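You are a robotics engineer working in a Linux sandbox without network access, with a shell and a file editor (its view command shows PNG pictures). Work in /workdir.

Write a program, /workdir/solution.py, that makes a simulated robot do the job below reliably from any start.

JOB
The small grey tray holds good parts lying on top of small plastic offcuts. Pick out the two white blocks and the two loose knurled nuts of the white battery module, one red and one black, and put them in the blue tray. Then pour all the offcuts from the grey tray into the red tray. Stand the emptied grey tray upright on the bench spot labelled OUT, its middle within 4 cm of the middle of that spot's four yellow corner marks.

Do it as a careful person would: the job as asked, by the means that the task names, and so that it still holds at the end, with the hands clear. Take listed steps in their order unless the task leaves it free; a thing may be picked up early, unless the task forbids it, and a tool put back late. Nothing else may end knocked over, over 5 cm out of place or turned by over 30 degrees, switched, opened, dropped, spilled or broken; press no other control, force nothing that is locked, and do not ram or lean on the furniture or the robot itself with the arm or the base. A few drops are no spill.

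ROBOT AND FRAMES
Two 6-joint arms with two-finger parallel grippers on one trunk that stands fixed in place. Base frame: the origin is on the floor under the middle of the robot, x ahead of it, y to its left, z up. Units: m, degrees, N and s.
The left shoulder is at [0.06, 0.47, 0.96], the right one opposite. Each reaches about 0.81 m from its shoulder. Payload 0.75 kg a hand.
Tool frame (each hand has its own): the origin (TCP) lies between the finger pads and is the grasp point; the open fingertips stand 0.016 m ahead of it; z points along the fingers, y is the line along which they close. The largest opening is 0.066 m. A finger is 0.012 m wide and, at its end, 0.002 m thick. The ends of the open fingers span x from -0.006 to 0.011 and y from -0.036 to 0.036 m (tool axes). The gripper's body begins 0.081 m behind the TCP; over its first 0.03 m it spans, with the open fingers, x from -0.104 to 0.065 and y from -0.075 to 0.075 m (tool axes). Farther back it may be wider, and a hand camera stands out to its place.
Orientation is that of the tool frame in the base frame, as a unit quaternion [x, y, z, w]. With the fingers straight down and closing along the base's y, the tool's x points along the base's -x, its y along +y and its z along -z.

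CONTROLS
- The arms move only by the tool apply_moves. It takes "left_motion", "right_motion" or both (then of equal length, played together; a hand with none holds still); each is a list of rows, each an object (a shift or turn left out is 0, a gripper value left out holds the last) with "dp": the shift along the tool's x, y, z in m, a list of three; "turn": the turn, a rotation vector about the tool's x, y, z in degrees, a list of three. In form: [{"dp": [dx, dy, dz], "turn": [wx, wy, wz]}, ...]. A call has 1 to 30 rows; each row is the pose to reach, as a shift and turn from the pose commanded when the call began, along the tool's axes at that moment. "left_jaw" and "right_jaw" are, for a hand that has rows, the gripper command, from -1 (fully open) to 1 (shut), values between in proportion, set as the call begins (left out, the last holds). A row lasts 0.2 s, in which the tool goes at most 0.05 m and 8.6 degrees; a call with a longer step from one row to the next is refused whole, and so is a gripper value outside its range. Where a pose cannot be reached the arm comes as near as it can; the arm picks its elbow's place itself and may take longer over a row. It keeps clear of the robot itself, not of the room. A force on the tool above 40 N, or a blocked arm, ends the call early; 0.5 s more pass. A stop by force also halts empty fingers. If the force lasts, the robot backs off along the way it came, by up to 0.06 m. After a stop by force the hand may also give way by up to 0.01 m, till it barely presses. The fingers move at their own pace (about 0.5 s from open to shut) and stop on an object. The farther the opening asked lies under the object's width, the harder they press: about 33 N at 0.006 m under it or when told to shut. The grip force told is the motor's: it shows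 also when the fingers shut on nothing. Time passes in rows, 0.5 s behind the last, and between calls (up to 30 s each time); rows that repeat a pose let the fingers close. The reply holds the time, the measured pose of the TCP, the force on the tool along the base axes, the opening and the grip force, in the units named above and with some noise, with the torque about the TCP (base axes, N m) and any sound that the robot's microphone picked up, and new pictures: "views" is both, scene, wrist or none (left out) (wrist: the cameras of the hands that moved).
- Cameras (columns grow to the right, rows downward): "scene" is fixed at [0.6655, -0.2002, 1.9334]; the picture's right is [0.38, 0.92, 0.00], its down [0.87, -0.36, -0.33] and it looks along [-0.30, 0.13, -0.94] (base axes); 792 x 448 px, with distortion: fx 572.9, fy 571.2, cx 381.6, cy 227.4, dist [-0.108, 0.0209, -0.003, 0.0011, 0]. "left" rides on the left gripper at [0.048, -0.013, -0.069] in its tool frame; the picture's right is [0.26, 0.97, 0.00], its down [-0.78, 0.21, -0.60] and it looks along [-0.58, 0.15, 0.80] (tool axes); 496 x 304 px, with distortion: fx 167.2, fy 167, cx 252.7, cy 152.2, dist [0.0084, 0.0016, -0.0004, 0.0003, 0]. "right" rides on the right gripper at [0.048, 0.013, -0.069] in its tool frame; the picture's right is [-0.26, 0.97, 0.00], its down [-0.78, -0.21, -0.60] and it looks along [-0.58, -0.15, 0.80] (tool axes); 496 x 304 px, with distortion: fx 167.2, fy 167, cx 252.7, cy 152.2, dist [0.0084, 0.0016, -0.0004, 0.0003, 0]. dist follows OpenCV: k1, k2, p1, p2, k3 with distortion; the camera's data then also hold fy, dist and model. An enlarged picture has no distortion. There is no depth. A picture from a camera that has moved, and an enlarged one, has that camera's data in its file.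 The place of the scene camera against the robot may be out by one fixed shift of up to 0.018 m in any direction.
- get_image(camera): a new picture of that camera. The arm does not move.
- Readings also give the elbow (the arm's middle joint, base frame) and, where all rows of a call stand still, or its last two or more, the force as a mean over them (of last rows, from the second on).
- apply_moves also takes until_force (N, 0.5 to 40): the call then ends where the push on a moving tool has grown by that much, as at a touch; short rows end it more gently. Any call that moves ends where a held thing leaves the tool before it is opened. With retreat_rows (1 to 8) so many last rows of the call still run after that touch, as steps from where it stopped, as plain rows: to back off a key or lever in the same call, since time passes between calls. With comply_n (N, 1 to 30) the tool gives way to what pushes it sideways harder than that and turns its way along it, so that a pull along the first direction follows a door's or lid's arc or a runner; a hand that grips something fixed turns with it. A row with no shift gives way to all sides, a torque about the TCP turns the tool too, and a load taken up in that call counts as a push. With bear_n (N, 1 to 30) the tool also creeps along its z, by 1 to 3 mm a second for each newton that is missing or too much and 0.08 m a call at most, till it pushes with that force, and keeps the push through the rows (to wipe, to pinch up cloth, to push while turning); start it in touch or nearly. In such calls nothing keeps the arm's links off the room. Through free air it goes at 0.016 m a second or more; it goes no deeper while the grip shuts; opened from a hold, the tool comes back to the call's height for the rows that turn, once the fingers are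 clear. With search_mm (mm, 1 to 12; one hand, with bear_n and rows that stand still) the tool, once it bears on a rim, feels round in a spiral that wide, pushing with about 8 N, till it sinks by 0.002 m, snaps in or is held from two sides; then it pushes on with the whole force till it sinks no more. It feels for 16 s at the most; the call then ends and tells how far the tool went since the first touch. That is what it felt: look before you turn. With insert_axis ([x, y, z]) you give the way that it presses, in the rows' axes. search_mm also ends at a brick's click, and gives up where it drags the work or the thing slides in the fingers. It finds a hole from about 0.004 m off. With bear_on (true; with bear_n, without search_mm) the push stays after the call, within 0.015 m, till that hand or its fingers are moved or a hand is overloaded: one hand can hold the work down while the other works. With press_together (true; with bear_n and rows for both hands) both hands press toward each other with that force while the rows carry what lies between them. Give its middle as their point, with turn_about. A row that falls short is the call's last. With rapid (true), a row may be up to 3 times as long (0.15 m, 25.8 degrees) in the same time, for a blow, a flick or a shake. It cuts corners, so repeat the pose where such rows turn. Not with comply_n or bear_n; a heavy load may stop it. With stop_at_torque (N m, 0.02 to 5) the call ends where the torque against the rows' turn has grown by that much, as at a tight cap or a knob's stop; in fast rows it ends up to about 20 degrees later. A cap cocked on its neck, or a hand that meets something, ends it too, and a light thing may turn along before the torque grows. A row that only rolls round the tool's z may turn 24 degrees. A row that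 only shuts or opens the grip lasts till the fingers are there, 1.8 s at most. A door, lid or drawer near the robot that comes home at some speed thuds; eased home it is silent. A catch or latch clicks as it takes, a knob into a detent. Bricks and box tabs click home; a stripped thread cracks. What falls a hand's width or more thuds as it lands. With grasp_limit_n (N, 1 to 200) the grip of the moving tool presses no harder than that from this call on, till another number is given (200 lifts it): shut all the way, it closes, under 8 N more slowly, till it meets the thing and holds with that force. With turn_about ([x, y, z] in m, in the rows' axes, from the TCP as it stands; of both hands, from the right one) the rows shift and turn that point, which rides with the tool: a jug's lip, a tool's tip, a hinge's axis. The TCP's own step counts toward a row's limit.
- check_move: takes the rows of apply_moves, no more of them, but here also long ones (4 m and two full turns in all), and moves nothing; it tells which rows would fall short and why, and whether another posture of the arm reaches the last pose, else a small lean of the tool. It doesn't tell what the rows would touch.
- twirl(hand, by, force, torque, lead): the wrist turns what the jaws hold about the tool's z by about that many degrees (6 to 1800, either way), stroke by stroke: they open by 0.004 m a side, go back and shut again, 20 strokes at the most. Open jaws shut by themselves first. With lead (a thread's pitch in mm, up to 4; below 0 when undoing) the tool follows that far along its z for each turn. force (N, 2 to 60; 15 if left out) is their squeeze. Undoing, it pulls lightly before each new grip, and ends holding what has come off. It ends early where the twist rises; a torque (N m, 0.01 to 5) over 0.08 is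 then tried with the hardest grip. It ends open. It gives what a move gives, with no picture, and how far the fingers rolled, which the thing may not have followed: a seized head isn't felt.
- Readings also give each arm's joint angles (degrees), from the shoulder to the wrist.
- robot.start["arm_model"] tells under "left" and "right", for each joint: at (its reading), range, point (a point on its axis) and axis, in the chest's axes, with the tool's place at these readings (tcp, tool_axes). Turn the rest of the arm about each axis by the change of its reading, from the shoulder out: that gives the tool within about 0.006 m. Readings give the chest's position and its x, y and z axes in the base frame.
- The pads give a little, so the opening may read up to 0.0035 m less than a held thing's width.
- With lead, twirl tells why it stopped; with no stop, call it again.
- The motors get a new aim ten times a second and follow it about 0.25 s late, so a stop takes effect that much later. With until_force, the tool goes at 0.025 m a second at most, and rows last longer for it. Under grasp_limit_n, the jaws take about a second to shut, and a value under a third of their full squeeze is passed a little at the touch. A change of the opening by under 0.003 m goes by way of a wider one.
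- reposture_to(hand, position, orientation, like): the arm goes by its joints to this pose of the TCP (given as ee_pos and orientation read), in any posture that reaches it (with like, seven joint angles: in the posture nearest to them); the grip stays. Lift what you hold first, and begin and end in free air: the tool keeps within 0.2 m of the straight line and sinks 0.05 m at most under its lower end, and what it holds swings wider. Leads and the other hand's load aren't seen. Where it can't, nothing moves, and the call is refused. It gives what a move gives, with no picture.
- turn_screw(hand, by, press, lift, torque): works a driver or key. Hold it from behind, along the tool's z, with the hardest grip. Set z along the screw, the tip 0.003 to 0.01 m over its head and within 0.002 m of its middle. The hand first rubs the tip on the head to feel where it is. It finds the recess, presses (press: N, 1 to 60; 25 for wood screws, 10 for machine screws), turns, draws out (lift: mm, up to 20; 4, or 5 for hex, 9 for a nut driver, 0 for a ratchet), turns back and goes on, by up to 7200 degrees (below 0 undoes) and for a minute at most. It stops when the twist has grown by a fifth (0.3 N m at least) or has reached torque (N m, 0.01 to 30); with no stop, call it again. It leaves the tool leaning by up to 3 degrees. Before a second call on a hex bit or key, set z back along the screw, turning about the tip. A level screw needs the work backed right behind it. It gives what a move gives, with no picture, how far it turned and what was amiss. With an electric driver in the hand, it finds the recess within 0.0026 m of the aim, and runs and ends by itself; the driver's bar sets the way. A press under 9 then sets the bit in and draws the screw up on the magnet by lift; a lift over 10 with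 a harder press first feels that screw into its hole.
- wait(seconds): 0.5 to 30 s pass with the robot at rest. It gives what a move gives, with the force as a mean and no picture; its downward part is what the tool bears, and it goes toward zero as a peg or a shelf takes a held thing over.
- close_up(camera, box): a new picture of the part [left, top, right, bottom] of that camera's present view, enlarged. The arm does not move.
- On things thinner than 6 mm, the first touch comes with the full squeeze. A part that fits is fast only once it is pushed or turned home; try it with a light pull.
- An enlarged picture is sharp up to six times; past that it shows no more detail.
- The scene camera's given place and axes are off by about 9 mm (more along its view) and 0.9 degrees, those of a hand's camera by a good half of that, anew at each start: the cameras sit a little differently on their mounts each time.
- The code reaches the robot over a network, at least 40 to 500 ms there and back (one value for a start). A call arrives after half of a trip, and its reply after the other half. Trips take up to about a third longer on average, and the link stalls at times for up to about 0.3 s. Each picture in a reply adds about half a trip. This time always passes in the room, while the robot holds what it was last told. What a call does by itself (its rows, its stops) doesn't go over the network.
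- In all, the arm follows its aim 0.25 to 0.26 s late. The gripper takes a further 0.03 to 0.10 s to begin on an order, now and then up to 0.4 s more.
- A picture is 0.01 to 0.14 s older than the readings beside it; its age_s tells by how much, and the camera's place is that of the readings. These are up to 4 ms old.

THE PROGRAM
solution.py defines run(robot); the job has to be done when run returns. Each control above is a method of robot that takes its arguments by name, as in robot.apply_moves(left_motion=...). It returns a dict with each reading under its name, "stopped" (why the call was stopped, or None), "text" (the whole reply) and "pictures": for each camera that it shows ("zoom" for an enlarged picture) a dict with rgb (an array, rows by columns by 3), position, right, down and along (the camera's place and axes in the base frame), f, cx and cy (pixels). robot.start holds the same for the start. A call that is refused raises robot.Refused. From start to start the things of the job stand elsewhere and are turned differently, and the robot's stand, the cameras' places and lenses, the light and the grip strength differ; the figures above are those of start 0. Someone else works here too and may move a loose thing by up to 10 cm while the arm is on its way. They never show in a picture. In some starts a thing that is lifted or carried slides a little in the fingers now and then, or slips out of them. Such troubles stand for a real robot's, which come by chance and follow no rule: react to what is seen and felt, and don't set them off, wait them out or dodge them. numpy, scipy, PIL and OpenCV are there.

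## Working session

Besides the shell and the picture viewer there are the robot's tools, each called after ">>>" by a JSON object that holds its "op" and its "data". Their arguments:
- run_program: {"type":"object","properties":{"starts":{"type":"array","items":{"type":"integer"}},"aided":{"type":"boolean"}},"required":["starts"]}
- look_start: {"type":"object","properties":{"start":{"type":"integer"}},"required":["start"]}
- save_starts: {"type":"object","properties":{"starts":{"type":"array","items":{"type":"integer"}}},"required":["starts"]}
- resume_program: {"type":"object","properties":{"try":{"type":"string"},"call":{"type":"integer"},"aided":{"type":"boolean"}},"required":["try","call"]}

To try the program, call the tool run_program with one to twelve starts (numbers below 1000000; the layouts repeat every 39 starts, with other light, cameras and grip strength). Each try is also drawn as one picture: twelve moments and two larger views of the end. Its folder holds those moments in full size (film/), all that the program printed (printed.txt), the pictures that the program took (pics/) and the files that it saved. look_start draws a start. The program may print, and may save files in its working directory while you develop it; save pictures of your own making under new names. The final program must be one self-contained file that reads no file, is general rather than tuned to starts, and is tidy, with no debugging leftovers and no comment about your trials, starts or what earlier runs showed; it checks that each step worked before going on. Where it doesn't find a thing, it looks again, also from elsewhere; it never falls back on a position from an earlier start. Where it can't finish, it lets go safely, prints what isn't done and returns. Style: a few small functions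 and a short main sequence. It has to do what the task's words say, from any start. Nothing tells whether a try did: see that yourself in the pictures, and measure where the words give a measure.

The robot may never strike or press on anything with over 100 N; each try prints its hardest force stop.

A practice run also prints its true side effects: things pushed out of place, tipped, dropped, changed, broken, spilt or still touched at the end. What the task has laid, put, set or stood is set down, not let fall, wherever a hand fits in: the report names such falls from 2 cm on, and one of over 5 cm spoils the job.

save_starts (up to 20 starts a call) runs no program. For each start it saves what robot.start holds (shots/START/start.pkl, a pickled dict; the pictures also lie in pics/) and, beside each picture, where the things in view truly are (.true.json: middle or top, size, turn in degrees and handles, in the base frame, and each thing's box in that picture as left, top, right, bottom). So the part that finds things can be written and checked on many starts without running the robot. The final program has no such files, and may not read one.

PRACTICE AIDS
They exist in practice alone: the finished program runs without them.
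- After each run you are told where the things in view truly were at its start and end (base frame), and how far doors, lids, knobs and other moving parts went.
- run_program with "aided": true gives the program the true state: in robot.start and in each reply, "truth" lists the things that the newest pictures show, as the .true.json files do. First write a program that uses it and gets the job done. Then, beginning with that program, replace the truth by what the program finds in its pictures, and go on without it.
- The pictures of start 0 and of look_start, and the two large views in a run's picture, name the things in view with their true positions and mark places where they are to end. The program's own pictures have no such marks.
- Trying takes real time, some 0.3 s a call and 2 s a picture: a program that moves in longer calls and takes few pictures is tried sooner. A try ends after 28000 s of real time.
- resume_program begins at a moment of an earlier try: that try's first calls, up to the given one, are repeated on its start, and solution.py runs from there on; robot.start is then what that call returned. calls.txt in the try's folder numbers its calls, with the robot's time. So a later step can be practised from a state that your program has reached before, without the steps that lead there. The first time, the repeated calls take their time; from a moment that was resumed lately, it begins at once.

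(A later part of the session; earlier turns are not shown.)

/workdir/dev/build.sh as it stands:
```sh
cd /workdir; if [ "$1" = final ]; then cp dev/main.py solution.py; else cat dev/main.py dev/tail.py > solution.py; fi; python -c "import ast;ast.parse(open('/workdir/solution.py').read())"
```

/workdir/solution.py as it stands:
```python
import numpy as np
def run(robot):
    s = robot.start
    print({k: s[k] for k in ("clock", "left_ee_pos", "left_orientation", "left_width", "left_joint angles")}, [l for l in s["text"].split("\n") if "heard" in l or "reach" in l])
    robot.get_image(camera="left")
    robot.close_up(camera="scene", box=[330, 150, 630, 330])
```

View /workdir/dev/a.png

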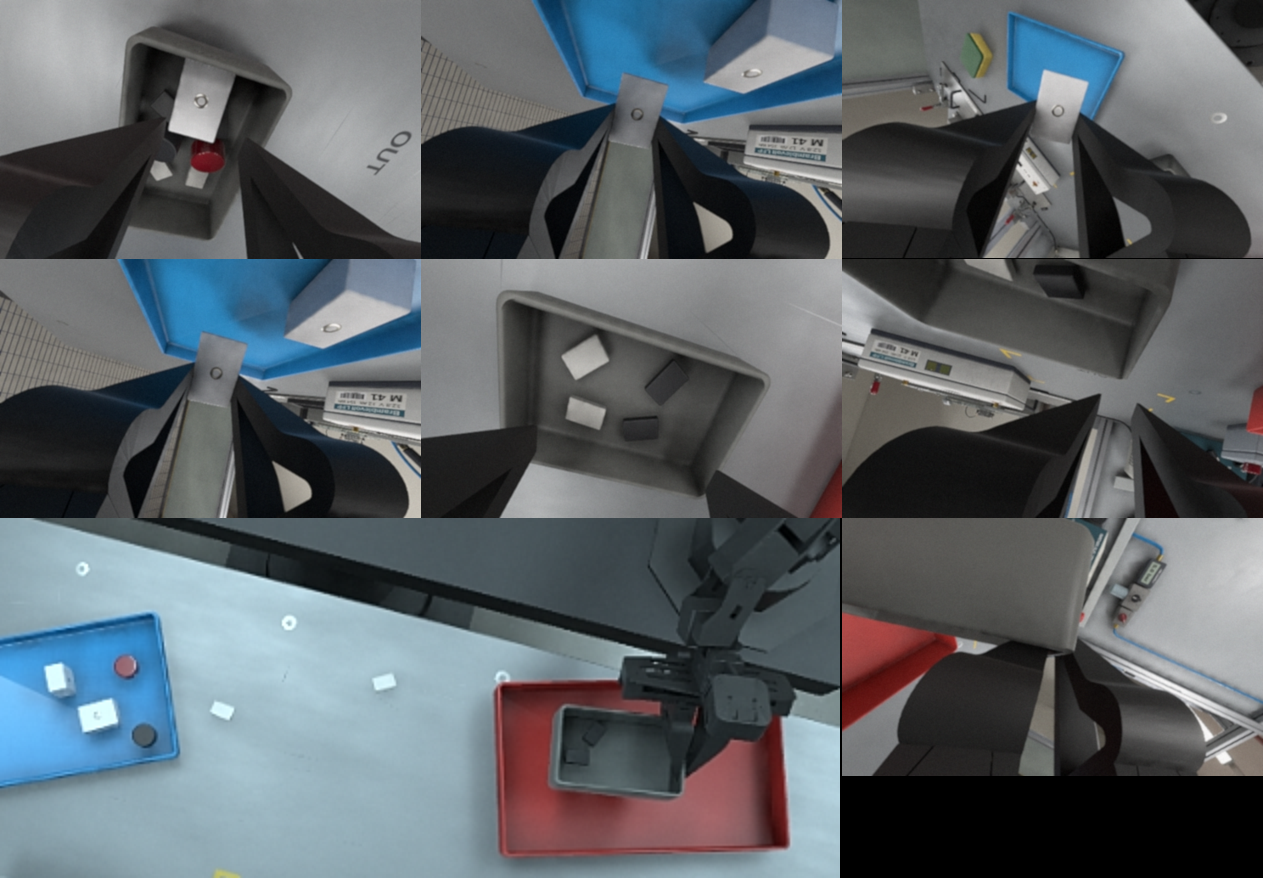

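>>> {"op": "resume_program", "data": {"try": "031_start141", "call": 100, "aided": true}}

```text
start 141: the program ran to its end; ended at 149 s after 2 calls; force stops 0; side effects: spacer tipped; scrap tray is still touched; picture: runs/034_start141/film.png
truly, at the start (base frame, m): spacer block middle [0.37, 0.066, 0.9], turned 90.0 degrees; busbar tray top [0.41, -0.181, 0.884], turned -65.0 degrees; spacer block middle [0.37, 0.135, 0.898], turned 89.0 degrees; knurled terminal nut middle [0.386, 0.098, 0.894], turned 89.0 degrees; knurled terminal nut middle [0.354, 0.099, 0.894], turned 92.0 degrees; scrap tray middle [0.37, 0.1, 0.9], turned 90.0 degrees; reject tray middle [0.326, 0.393, 0.9], turned -74.0 degrees; plastic offcut middle [0.385, 0.075, 0.887], turned 90.0 degrees; plastic offcut middle [0.385, 0.12, 0.887], turned 110.0 degrees; plastic offcut middle [0.355, 0.075, 0.887], turned 130.0 degrees; plastic offcut middle [0.355, 0.12, 0.887], turned 150.0 degrees; outfeed spot top [0.59, 0.13, 0.88], turned 90.0 degrees; sponge middle [0.55, -0.375, 0.896]; knurled terminal nut middle [0.554, 0.4, 0.946], turned -87.0 degrees; busbar tray middle [0.41, -0.181, 0.89], turned -65.0 degrees
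truly, at the end (base frame, m): spacer block middle [0.414, -0.138, 0.894], turned 121.0 degrees; busbar tray top [0.41, -0.181, 0.884], turned -65.0 degrees; spacer block middle [0.39, -0.185, 0.904], turned -79.0 degrees; knurled terminal nut middle [0.359, -0.128, 0.891], turned 37.0 degrees; knurled terminal nut middle [0.421, -0.09, 0.891], turned 33.0 degrees; scrap tray middle [0.37, 0.101, 0.9], turned 90.0 degrees; reject tray middle [0.326, 0.393, 0.9], turned -74.0 degrees; plastic offcut middle [0.384, 0.08, 0.887], turned 86.0 degrees; plastic offcut middle [0.385, 0.115, 0.887], turned 110.0 degrees; plastic offcut middle [0.354, 0.075, 0.887], turned 133.0 degrees; plastic offcut middle [0.355, 0.121, 0.887], turned 151.0 degrees; outfeed spot top [0.59, 0.13, 0.88], turned 90.0 degrees; knurled terminal nut middle [0.554, 0.4, 0.946], turned -87.0 degrees; busbar tray middle [0.41, -0.181, 0.89], turned -65.0 degrees; battery module middle [0.628, -0.088, 0.913], turned -89.0 degrees; battery module middle [0.55, 0.47, 0.913], turned -87.0 degrees
truly, parts that move: test button slides from 0 (shut) to 3 (open) mm: -0 at the start, -0 to -0 on the way, -0 at the end; probe switch turns from 0 (shut) to 90 (open) degrees: 0 at the start, 0 to 0 on the way, 0 at the end; emergency stop button slides from 0 (shut) to 8 (open) mm: 0 at the start, 0 to 0 on the way, 0 at the end
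{'clock': 148.3, 'left_ee_pos': [0.3766, 0.1687, 0.9082], 'left_orientation': [-0.051, 0.911, -0.018, 0.408], 'left_width': 0.002, 'left_joint angles': [61.0, 12.2, 0.0, 119.4, -68.2, 45.0, 117.1]} []
```

```bash
cd /workdir && ls && ls dev | head -100 && diff dev/main.py dev/main_v8.py && echo same && sh dev/build.sh final && wc -l solution.py
```

```text
dev
pics
runs
shots
solution.py
start0
a.png
b.png
build.sh
c.png
collect.py
collect2.py
data.py
ds.py
e1.py
e2.py
e3.py
e4.py
e5.py
e6.py
e7.py
e70.py
e71.py
e72.py
e73.py
e8.py
ed.py
k1.txt
k2.txt
k_blue.txt
k_grey.txt
k_none.txt
k_red.txt
kin.py
kin2.py
kin3.py
kin4.py
layouts.pkl
m0.png
m10.png
m20.png
m30.png
main.py
main_v3.py
main_v4.py
main_v5.py
main_v6.py
main_v7.py
main_v8.py
mont.py
nutviews.pkl
parts
peek.py
probe_lib.py
replay.py
see.py
sets
show.py
t1.py
t10.pkl
t10.py
t11.py
t12.py
t13.py
t14.pkl
t14.py
t15.py
t16.py
t17.py
t18.py
t19.py
t2.py
t20.py
t21.py
t22.py
t23.py
t24.py
t25.py
t26.py
t27.py
t28.py
t29.py
t3.pkl
t3.py
t30.py
t31.py
t32.py
t33.py
t34.py
t35.py
t36.py
t37.py
t38.py
t39.py
t4.pkl
t4.py
t40.py
t41.py
t42.py
t43.py
t44.py
t45.py
t46.py
t47.py
t48.pkl
t48.py
same
1253 solution.py
```

```bash
cd /workdir && sed -n 1,420p dev/main.py
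```

```text
"""Sort the good parts into the blue tray, pour the offcuts into the red one, stand the grey one on OUT.

Lengths are in metres, angles in degrees, poses are 4 x 4 matrices in the base frame.
"""
from collections import Counter
from contextlib import suppress
from itertools import product

import cv2
import numpy as np
from scipy.spatial.transform import Rotation

BENCH, FLOOR, WALL = 0.88, 0.884, 0.003
CLUTTER_TOP = BENCH + 0.08
UP = np.array([0.0, 0.0, 1.0])
SIZES = {"grey": (0.12, 0.075, 0.04), "blue": (0.22, 0.15, 0.02), "red": (0.28, 0.17, 0.04),
         "block": (0.038, 0.026, 0.02), "red nut": (0.023, 0.023, 0.014),
         "black nut": (0.023, 0.023, 0.014)}
VIEW_FROM = {"grey": 0.175, "blue": 0.3, "red": 0.35}
TRAY_AREA = (0.48, 0), (0.28, 0.7)
GOOD_PARTS = Counter({"block": 2, "red nut": 1, "black nut": 1})
# The least contrast that a part shows in the grey tray, in the blue one and on the bench.
CONTRASTS = {"block": (0.65, 0.65, 0.1), "red nut": (0.3, 0.25, 0.25), "black nut": (None, 0.4, 0.35)}

UPPER_ARM, FOREARM, HAND, ELBOW_BEND, JAW = 0.3059, 0.3, 0.2, 11.25, 0.066
# The joint ranges in use; the wrist's bend is kept away from straight.
LIMITS = np.array([[-165, -96, 30, -165, 20, -165], [165, 62, 164, 165, 118, 165]])
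EASY_ELBOW = 42
SLACK = np.array([[4, 3, 6, 4, 8, 4], [4, 3, 6, 4, 3, 4]])
# How far friction and weight leave each joint from its aim after it has moved down or up its range.
LAG = np.array([[0.15, 2.5, 1.0, 0.1, 0.1, 0.25], [-0.15, 0.25, 0.15, -0.1, -0.35, -0.2]])
# Outer points of the hand behind the fingers, in the tool frame: camera, rail, bracket and wrist.
BODY = np.array([(x, y * side, z) for side in (-1, -0.5, 0, 0.5, 1) for x, y, z in (
    (0.05, 0.03, -0.064), (0.066, 0.03, -0.08), (0.066, 0.03, -0.095), (0.066, 0.03, -0.11),
    (0.025, 0.075, -0.075), (-0.025, 0.075, -0.075), (0.025, 0.075, -0.11), (-0.025, 0.075, -0.11),
    (-0.104, 0.045, -0.09), (-0.13, 0.045, -0.115), (-0.12, 0.045, -0.15),
    (0.045, 0.045, -0.2), (-0.045, 0.045, -0.2), (0.045, 0.045, -0.24), (-0.045, 0.045, -0.24))])
PAD = np.array([0.0033, 0.0, 0.016])
PINCH_OPENING, RELEASE = 0.018, 0.011


class Trouble(Exception):
    """A step did not work out."""


# ---------------------------------------------------------------- geometry

def turn(axis, angle):
    return cv2.Rodrigues(np.radians(angle) * np.asarray(axis, float))[0]


def spin(angle):
    return turn(UP, angle)


def pitch(angle):
    return turn((0, 1, 0), angle)


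def aim(heading, tilt=0, roll=0):
    """Tool axes with the fingers tilted from straight down towards a heading."""
    return spin(heading) @ pitch(180 - tilt) @ spin(roll)


def bearing(vector):
    return np.degrees(np.arctan2(vector[1], vector[0]))


def apart(a, b):
    """The distance between places, seen from above."""
    return np.linalg.norm((a - b)[..., :2], axis=-1)


def wrap(angle, period=360):
    return (angle + period / 2) % period - period / 2


def pose(place, axes):
    return np.vstack([np.column_stack([axes, place]), [0, 0, 0, 1]])


def height_of(frame):
    return frame[2, 3]


def raised(frame, height):
    return pose(frame[:3, 3] + UP * height, frame[:3, :3])


def moved(frame, points):
    return points @ frame[:3, :3].T + frame[:3, 3]


def difference(a, b):
    """The shift and turn from pose a to pose b, along a's axes."""
    step = np.linalg.inv(a) @ b
    return step[:3, 3], Rotation.from_matrix(step[:3, :3]).as_rotvec(degrees=True)


def straight(poses, step, angle):
    """Evenly spaced poses along straight lines through the given ones, without the first."""
    path = []
    for a, b in zip(poses, poses[1:]):
        shift, twist = difference(a, b)
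        count = int(max(np.linalg.norm(shift) / step, np.linalg.norm(twist) / angle)) + 1
        path += [a @ pose(shift * s, turn(twist, s)) for s in np.arange(1, count + 1) / count]
    return path


def finger_point(side, opening, back, front, outer):
    """A corner of a finger's cross-section, this far back from its tip."""
    return (0.0081 + 0.209 * back if front else -0.0015 - 0.363 * back,
            side * (opening / 2 + (0.0027 + 0.411 * back if outer else 0.1 * back)), 0.016 - back)


def fingers(opening, sides=(1, -1)):
    return np.array([finger_point(side, opening, back, front, outer) for side, back, front, outer
                     in product(sides, np.arange(0, 0.062, 0.003), (0, 1), (0, 1))])


class Box:
    """A tray or a part."""

    def __init__(self, kind, place, yaw, foot=BENCH):
        self.kind, self.size, self.yaw = kind, SIZES[kind], yaw
        self.place = np.array([place[0], place[1], foot])
        self.frame = pose(self.place, spin(yaw))
        self.top = foot + self.size[2]
        self.name = kind if kind in GOOD_PARTS else f"{kind} tray"

    def outside(self, points):
        """How far points lie outside the box, seen from above; negative inside."""
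        local = np.abs((points - self.place) @ self.frame[:3, :2]) - np.divide(self.size[:2], 2)
        return local.max(-1) if "nut" not in self.kind else \
            np.linalg.norm((points - self.place)[..., :2], axis=-1) - self.size[0] / 2

    def hull(self):
        """Points on its outer surface, with rounded corners and edges, in its own frame."""
        (length, width, height), radius = self.size, 0.005
        rings = ((0.0015, height), (0.0004, height - 0.0004), (0, height - 0.0015), (0, 0.0015), (0.0015, 0))
        return np.array([(a * (length / 2 - radius + (radius - inset) * np.cos(angle)),
                          b * (width / 2 - radius + (radius - inset) * np.sin(angle)), z)
                         for a, b, angle, (inset, z)
                         in product((1, -1), (1, -1), np.radians([0, 30, 60, 90]), rings)])

    def corners(self):
        points = np.array(list(product((-0.5, 0, 0.5), (-0.5, 0, 0.5), (0, 1))))
        points[points[:, :2].all(1), :2] *= 0.71 if "nut" in self.kind else 1
        return points * self.size


# ---------------------------------------------------------------- pictures

def sample(image, pixels):
    flat = pixels.reshape(len(pixels), -1, 2).astype("f4")
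    values = cv2.remap(image, flat[..., 0], flat[..., 1], cv2.INTER_LINEAR, borderValue=(np.nan,) * 4)
    return values.reshape(pixels.shape[:-1] + image.shape[2:])


def grid(centre, half, step, z):
    xs, ys = [c + step * np.arange(-round(h / step), round(h / step) + 1)
              for c, h in zip(centre, np.broadcast_to(half, 2))]
    return np.stack(np.meshgrid(xs, ys, [z], indexing="ij"), -1)[:, :, 0]


def disc(width):
    return cv2.getStructuringElement(cv2.MORPH_ELLIPSE, (width, width))


def blurred(image, radius):
    return cv2.GaussianBlur(image, (0, 0), radius)


def peak_of(score):
    return np.unravel_index(score.argmax(), score.shape)


def camera_of(picture):
    return pose(picture["position"], np.transpose([picture[k] for k in ("right", "down", "along")]))


class View:
    """A picture, as white-balanced logarithms of its colours, and the pose of its camera."""

    def __init__(self, picture, camera):
        self.picture, self.camera = picture, camera
        self.log = np.log(blurred(picture["rgb"].astype("f4"), 0.8) + 8)
        tints = (self.log - self.log.mean(2, keepdims=True))[::4, ::4].reshape(-1, 3)
        neutral = (abs(tints).max(1) < 0.2) & (self.log[::4, ::4, 1].ravel() > 4)
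        self.log -= np.median(tints[neutral], 0) if neutral.any() else 0

    def pixels(self, points, camera=None):
        camera, lens = self.camera if camera is None else camera, self.picture
        ray = (points - camera[:3, 3]) @ camera[:3, :3]
        x, y = np.moveaxis(ray[..., :2] / np.maximum(ray[..., 2:], 1e-3), -1, 0)
        k1, k2, p1, p2, k3 = lens.get("dist", np.zeros(5))
        r = np.minimum(x * x + y * y, 4)
        gain = 1 + r * (k1 + r * (k2 + r * k3))
        u = x * gain + 2 * p1 * x * y + p2 * (r + 2 * x * x)
        v = y * gain + p1 * (r + 2 * y * y) + 2 * p2 * x * y
        return np.stack([lens["cx"] + lens["f"] * u, lens["cy"] + lens.get("fy", lens["f"]) * v], -1)

    def at(self, image, points):
        return sample(image, self.pixels(points))

    def hide(self, points, margin=7):
        """Blank out what the hull of these points covers."""
        mask = np.zeros(self.log.shape[:2], "u1")
        cv2.fillConvexPoly(mask, cv2.convexHull(self.pixels(points).clip(-9e3, 9e3).astype("i4")), 1)
        self.log[cv2.dilate(mask, disc(margin)) > 0] = np.nan

    def cue(self, name):
        """An image that is high where the named colour is."""
        r, g, b = np.moveaxis(self.log, 2, 0)
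        red, olive, dark = r - np.maximum(g, b), 0.3 * r + 0.7 * g - b, -self.log.max(2)
        olive = np.where((red > 0.25) | (b - r > 0.3), np.nan, olive)
        return {"red": red.clip(0, 0.8) * 2, "blue": np.minimum(b - r, 2 * (b - g) + 0.1).clip(0, 0.6) * 3,
                "grey": olive * 12 + dark * 1.2, "yellow": np.minimum(r, g) - b, "dark": dark, "olive": olive,
                "block": self.log.min(2), "red nut": red.clip(0, 0.17) * 3.5,
                "black nut": np.where(np.ptp(self.log, axis=2) > 0.5, -6, dark)}[name]

    def zoom_box(self, points):
        pixels, (rows, columns) = self.pixels(points), self.log.shape[:2]
        low = pixels.min(0).clip(0, (columns - 40, rows - 40))
        return [int(v) for v in (*low, *pixels.max(0).clip(low + 39, (columns - 1, rows - 1)))]


def side_contrasts(view, kind, centre, half, step, yaws):
    """For each yaw, side and place on a grid: how well the picture shows that side of a tray there."""
    size, cue = SIZES[kind], view.cue(kind)
    pad = int(np.hypot(*size[:2]) / 2 / step) + 4
    places = grid(centre, half, step, BENCH)
    around = grid(centre, np.add(half, pad * step), step, BENCH)
    planes = [view.at(cue, around + UP * z) for z in (0, size[2])]

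    def shifted(plane, shift):
        i, j = np.round(shift[:2] / step).astype(int) + pad
        return plane[i:i + places.shape[0], j:j + places.shape[1]]

    def contrast(yaw, side):
        out, along = spin(yaw + 90 * side).T[:2]
        depth, length = size[side % 2] / 2, size[1 - side % 2]
        spots = out * depth + np.outer(np.linspace(-0.42, 0.42, 5) * length, along)
        foot, rim = [np.mean([np.nan_to_num(shifted(plane, spot - 1.4 * step * out)
                                            - shifted(plane, spot + 1.4 * step * out)).clip(-1, 1)
                              for spot in spots], 0) for plane in planes]
        return np.where((view.camera[:3, 3] - places) @ out > depth, foot, rim)

    return np.array([[contrast(yaw, side) for side in range(4)] for yaw in yaws])


def find_tray(view, kind, centre, half, yaw=90, bonus=None):
    """The tray whose outline suits the view best, or None."""
    step = 0.004 if kind == "grey" else 0.006
    places, yaws = grid(centre, half, step, BENCH), yaw + np.arange(-90, 90, 5)
    sides = side_contrasts(view, kind, centre, half, step, yaws)
    score = (sides.sum(1) + sides.min(1)) / 5
    peak = peak_of(score + (bonus(places) if bonus else 0))
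    return Box(kind, places[peak[1:]], yaws[peak[0]]) if score[peak] > 0.3 else None


def red_speck_near(view, places):
    """A small bonus for places near a red thing of a nut's size."""
    red = np.nan_to_num(view.at(view.cue("red"), places + UP * 0.02))
    specks = cv2.morphologyEx(cv2.morphologyEx(red, cv2.MORPH_OPEN, disc(3)), cv2.MORPH_TOPHAT, disc(11))
    return 0.25 * cv2.dilate(specks.clip(0, 1), disc(23))


def find_spot(view, centre, half):
    """The middle of the four yellow corner marks that have the word OUT before them, or None."""
    places = grid(centre, np.add(half, (0.09, 0.13)), 0.002, BENCH)
    yellow, dark = [view.at(view.cue(name), places) for name in ("yellow", "dark")]
    yellow, dark = [cv2.morphologyEx(np.nan_to_num(image, nan=np.nanmedian(image)), cv2.MORPH_TOPHAT, disc(9))
                    for image in (yellow, dark)]
    marks, word = np.zeros((2, 91, 131), "f4")
    for a, b in product((1, -1), (1, -1)):
        cv2.polylines(marks, [np.array([(56, 18), (56, 28), (46, 28)]) * (a, b) + (65, 45)], False, 1, 2)
    letters = np.zeros((60, 160), "u1")
    cv2.putText(letters, "OUT", (0, 55), cv2.FONT_HERSHEY_SIMPLEX, 2.5, 255, 10)
    x, y, w, h = cv2.boundingRect(letters)
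    word[7:14, 55:75] = cv2.resize(letters[y:y + h, x:x + w], (20, 7), interpolation=cv2.INTER_AREA)[::-1, ::-1]
    word = blurred(word, 0.8)[3:18, 45:85]
    reading = cv2.dilate(cv2.matchTemplate(dark, word, cv2.TM_CCOEFF_NORMED), disc(7))
    corners = cv2.matchTemplate(yellow.clip(0, 0.25) / 0.25, marks / marks.sum(), cv2.TM_CCORR)
    reading = reading[3:, 45:][:corners.shape[0], :corners.shape[1]]
    i, j = peak_of(corners.clip(0, 0.3) + 0.3 * corners + reading)
    return places[i + 45, j + 65] if corners[i, j] > 0.12 and reading[i, j] > 0.45 else None


def slopes_of(image):
    """The gradient of an image as complex numbers, per pixel."""
    return np.nan_to_num(cv2.Sobel(image, -1, 1, 0) + 1j * cv2.Sobel(image, -1, 0, 1)) / 8


def roundness(image, radius):
    """For each pixel, how well the image's edges follow what is in view of a circle around it."""
    slopes, steps = slopes_of(image), np.arange(-radius - 3, radius + 4)
    edges, spokes = slopes ** 2 / (abs(slopes) ** 2 + 0.02 ** 2), steps + 1j * steps[:, None]
    ring = np.exp(-0.5 * ((abs(spokes) - radius) / 0.7) ** 2)
    in_view = cv2.filter2D(cv2.erode(np.isfinite(image).astype("f4"), disc(3)), -1, ring / ring.sum())
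    ring = ring / ring.sum() * np.exp(2j * np.angle(spokes))
    match = cv2.filter2D(edges.real, -1, ring.real) + cv2.filter2D(edges.imag, -1, ring.imag)
    return match / np.maximum(in_view, 0.6) * (in_view > 0.4) * np.isfinite(image)


def inside_view(view, image, places, tray):
    """The image at these places, blank where they are outside the tray or behind its walls."""
    values, eye = view.at(image, places), view.camera[:3, 3]
    if tray:
        mouth = eye + (places - eye) * (tray.top - eye[2]) / (places[0, 0, 2] - eye[2])
        values[(tray.outside(mouth) > -WALL - 0.001) | (tray.outside(places) > -WALL)] = np.nan
    return values


def find_black_nut(view, tray):
    """The black nut in the grey tray: as bluish as the dark offcuts, but with a round top or a ribbed side."""
    places = grid(tray.place, 0.07, 0.0007, FLOOR + 0.015)
    dark, olive = [inside_view(view, view.cue(name), places, tray) for name in ("dark", "olive")]
    if np.isnan(olive).all():
        return []
    white, floor = np.nanpercentile(dark, (2, 65))
    olive[floor - dark > np.clip(0.7 * (floor - white), 0.65, 0.9)] = np.nan
    tint = blurred(np.where(np.isnan(dark), 1, np.nan_to_num((np.nanmedian(olive) - olive) / 0.04, nan=-1)), 2)
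    top = roundness(dark, 16) + 0.5 * cv2.erode(tint, disc(25)).clip(None, 1)
    if top.max() > 0.82:
        return [Box("black nut", places[peak_of(top)], 0, FLOOR + 0.003)]
    ribs = cv2.medianBlur((abs(slopes_of(blurred(dark, 1.2))) * 2000).clip(0, 100).astype("u1"), 19)
    bulk = blurred((tint * np.isfinite(dark)).clip(0, 0.8), 7)
    side = cv2.dilate(ribs * bulk ** 2 * cv2.erode(tint, disc(19)).clip(0, 0.5), disc(15)) > 18
    return [Box("black nut", places[peak_of(bulk * side)], 0, FLOOR + 0.006)] if side.any() else []


def outlines(mask, longest):
    """The outlines of a mask's blobs; one too long for a single part is cut in two."""
    for outline in cv2.findContours(mask.astype("u1"), cv2.RETR_EXTERNAL, cv2.CHAIN_APPROX_NONE)[0]:
        middle, (across, along), angle = cv2.minAreaRect(outline)
        ahead = (outline[:, 0] - middle) @ spin(angle + 90 * (along > across))[:2, 0] > 0
        yield from (outline[ahead], outline[~ahead]) if max(across, along) > longest else (outline,)


def find_parts(view, kind, centre, half, tray=None):
    """The parts of one kind near a place, inside the tray if one is given: nuts by outline, blocks by top."""
    block, in_grey = kind == "block", tray is not None and tray.kind == "grey"
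    if in_grey and kind == "black nut":
        return find_black_nut(view, tray)
    foot = BENCH if tray is None else FLOOR + in_grey * (0.005 if block else 0.003)
    places = grid(centre, half, 0.001, foot + SIZES[kind][2] * (1 if block else 0.5))
    cue = inside_view(view, view.cue(kind), places, tray)
    if np.isnan(cue).all():
        return []
    cue = (cue - np.nanmedian(view.at(view.cue("dark"), places) if kind == "black nut" else cue)).clip(-0.3)
    sharpness = cv2.dilate(abs(slopes_of(cue)), disc(5))
    cue = cv2.morphologyEx(blurred(np.nan_to_num(cue), 1), cv2.MORPH_CLOSE, disc(7 if block else 3))
    if tray is None:
        cue = cv2.morphologyEx(cue, cv2.MORPH_TOPHAT, np.ones((47, 47), "u1"))
    cores = cv2.morphologyEx(cue, cv2.MORPH_OPEN, disc(17 if block else 11))
    peaks = cv2.dilate(cores, np.ones((41, 41), "u1"))
    least = CONTRASTS[kind][0 if in_grey else 1 if tray else 2]
    mask = cores > np.maximum(least, np.maximum(0.6 * peaks, (peaks - 0.16) * block))
    # In a tray, two blocks may touch, and one may stand on end.
    (longest, smallest), parts = (49, 0.28) if block and tray else (np.inf, 0.4), []
    for outline in outlines(mask, longest):
        blob, (_, (across, along), angle) = cv2.moments(outline), cv2.minAreaRect(outline)
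        sharp = np.percentile(sharpness[outline[:, 0, 1], outline[:, 0, 0]], 50) > 0.045
        if sharp and smallest < blob["m00"] * 1e-6 / np.prod(SIZES[kind][:2]) < 2.2:
            place = places[0, 0, :2] + np.array([blob["m01"], blob["m10"]]) / blob["m00"] * 0.001
            strength = blob["m00"] * peaks[tuple(outline[0, 0, ::-1])]
            parts.append((strength, Box(kind, place, -angle + 90 * (across > along), foot)))
    return [part for _, part in sorted(parts, key=lambda part: -part[0])]


def is_littered(view, tray):
    """Whether a tray's floor shows a small thing: sharp edges that run two ways close together."""
    floor = inside_view(view, view.cue("dark"), grid(tray.place, 0.07, 0.001, FLOOR + 0.003), tray)
    slopes = slopes_of(floor) * cv2.erode(np.isfinite(floor).astype("u1"), disc(13))
    edges = np.exp(2j * np.angle(slopes)) * (abs(slopes) > 0.05)
    count, *directions = [cv2.boxFilter(image, -1, (25, 25), normalize=False)
                          for image in (abs(edges), edges.real, edges.imag)]
    return (count - np.hypot(*directions)).max() > 50


def edge_offsets(image, segments, reach):
    """Across each segment, where the image falls most steeply: normals, distances and strengths."""
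    along = segments[:, 1] - segments[:, 0]
    normals = along[:, ::-1] * (1, -1) / (np.linalg.norm(along, axis=1, keepdims=True) + 1e-9)
    span = max(1, round(reach / 2)) + 1
    steps = np.arange(-3 * reach - span, 3 * reach + span + 1) / 2
    points = (segments[:, 0, None, None] + np.linspace(0.1, 0.9, 5)[:, None, None] * along[:, None, None]
              + steps[:, None] * normals[:, None, None])
    profile = sample(image, points).mean(1)
    fall, steps = np.nan_to_num(profile[:, :-2 * span] - profile[:, 2 * span:]), steps[span:-span]
    peak = (fall * np.exp(-0.5 * (steps / reach) ** 2))[:, 1:-1].argmax(1) + 1
    a, b, c = [fall[np.arange(len(peak)), peak + k] for k in (-1, 0, 1)]
    fine = np.clip(0.25 * (a - c) / np.minimum(a - 2 * b + c, -1e-6), -0.5, 0.5)
    seen = np.isfinite(profile[:, len(steps) // 2:][:, :2 * span + 1]).all(1)
    return normals, steps[peak] + fine, np.where(seen, b, np.nan)


def fit_edges(image, model, start, information, reaches, least):
    """Adjust a model's parameters till its edges lie on the image's.

    model(x) gives a function from parameters near x to segments in pixels. Returns the parameters,
    their information matrix, and which segments matched and which were in view.
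    """
    x = np.array(start, float)
    for reach in reaches:
        edges = model(x)
        middles = edges(x).mean(1)
        normals, offsets, strength = edge_offsets(image, edges(x), reach)
        slopes = np.transpose([((edges(x + nudge).mean(1) - middles) * normals).sum(1) * 1e5
                               for nudge in np.eye(len(x)) * 1e-5])
        trust = np.where(strength > least, np.minimum(strength / least / 2, 1), 0) ** 2
        change = np.zeros(len(x))
        for _ in range(4):
            weights = trust / (max(0.5, reach / 4) ** 2 + (offsets - slopes @ change) ** 2)
            total = slopes.T @ (weights[:, None] * slopes) + information
            change = np.linalg.solve(total, slopes.T @ (weights * offsets) - information @ (x - start))
        x += change
    matched = (trust > 0) & (abs(offsets - slopes @ change) < 0.7 * reach)
    return x, total, matched, np.isfinite(strength)
```

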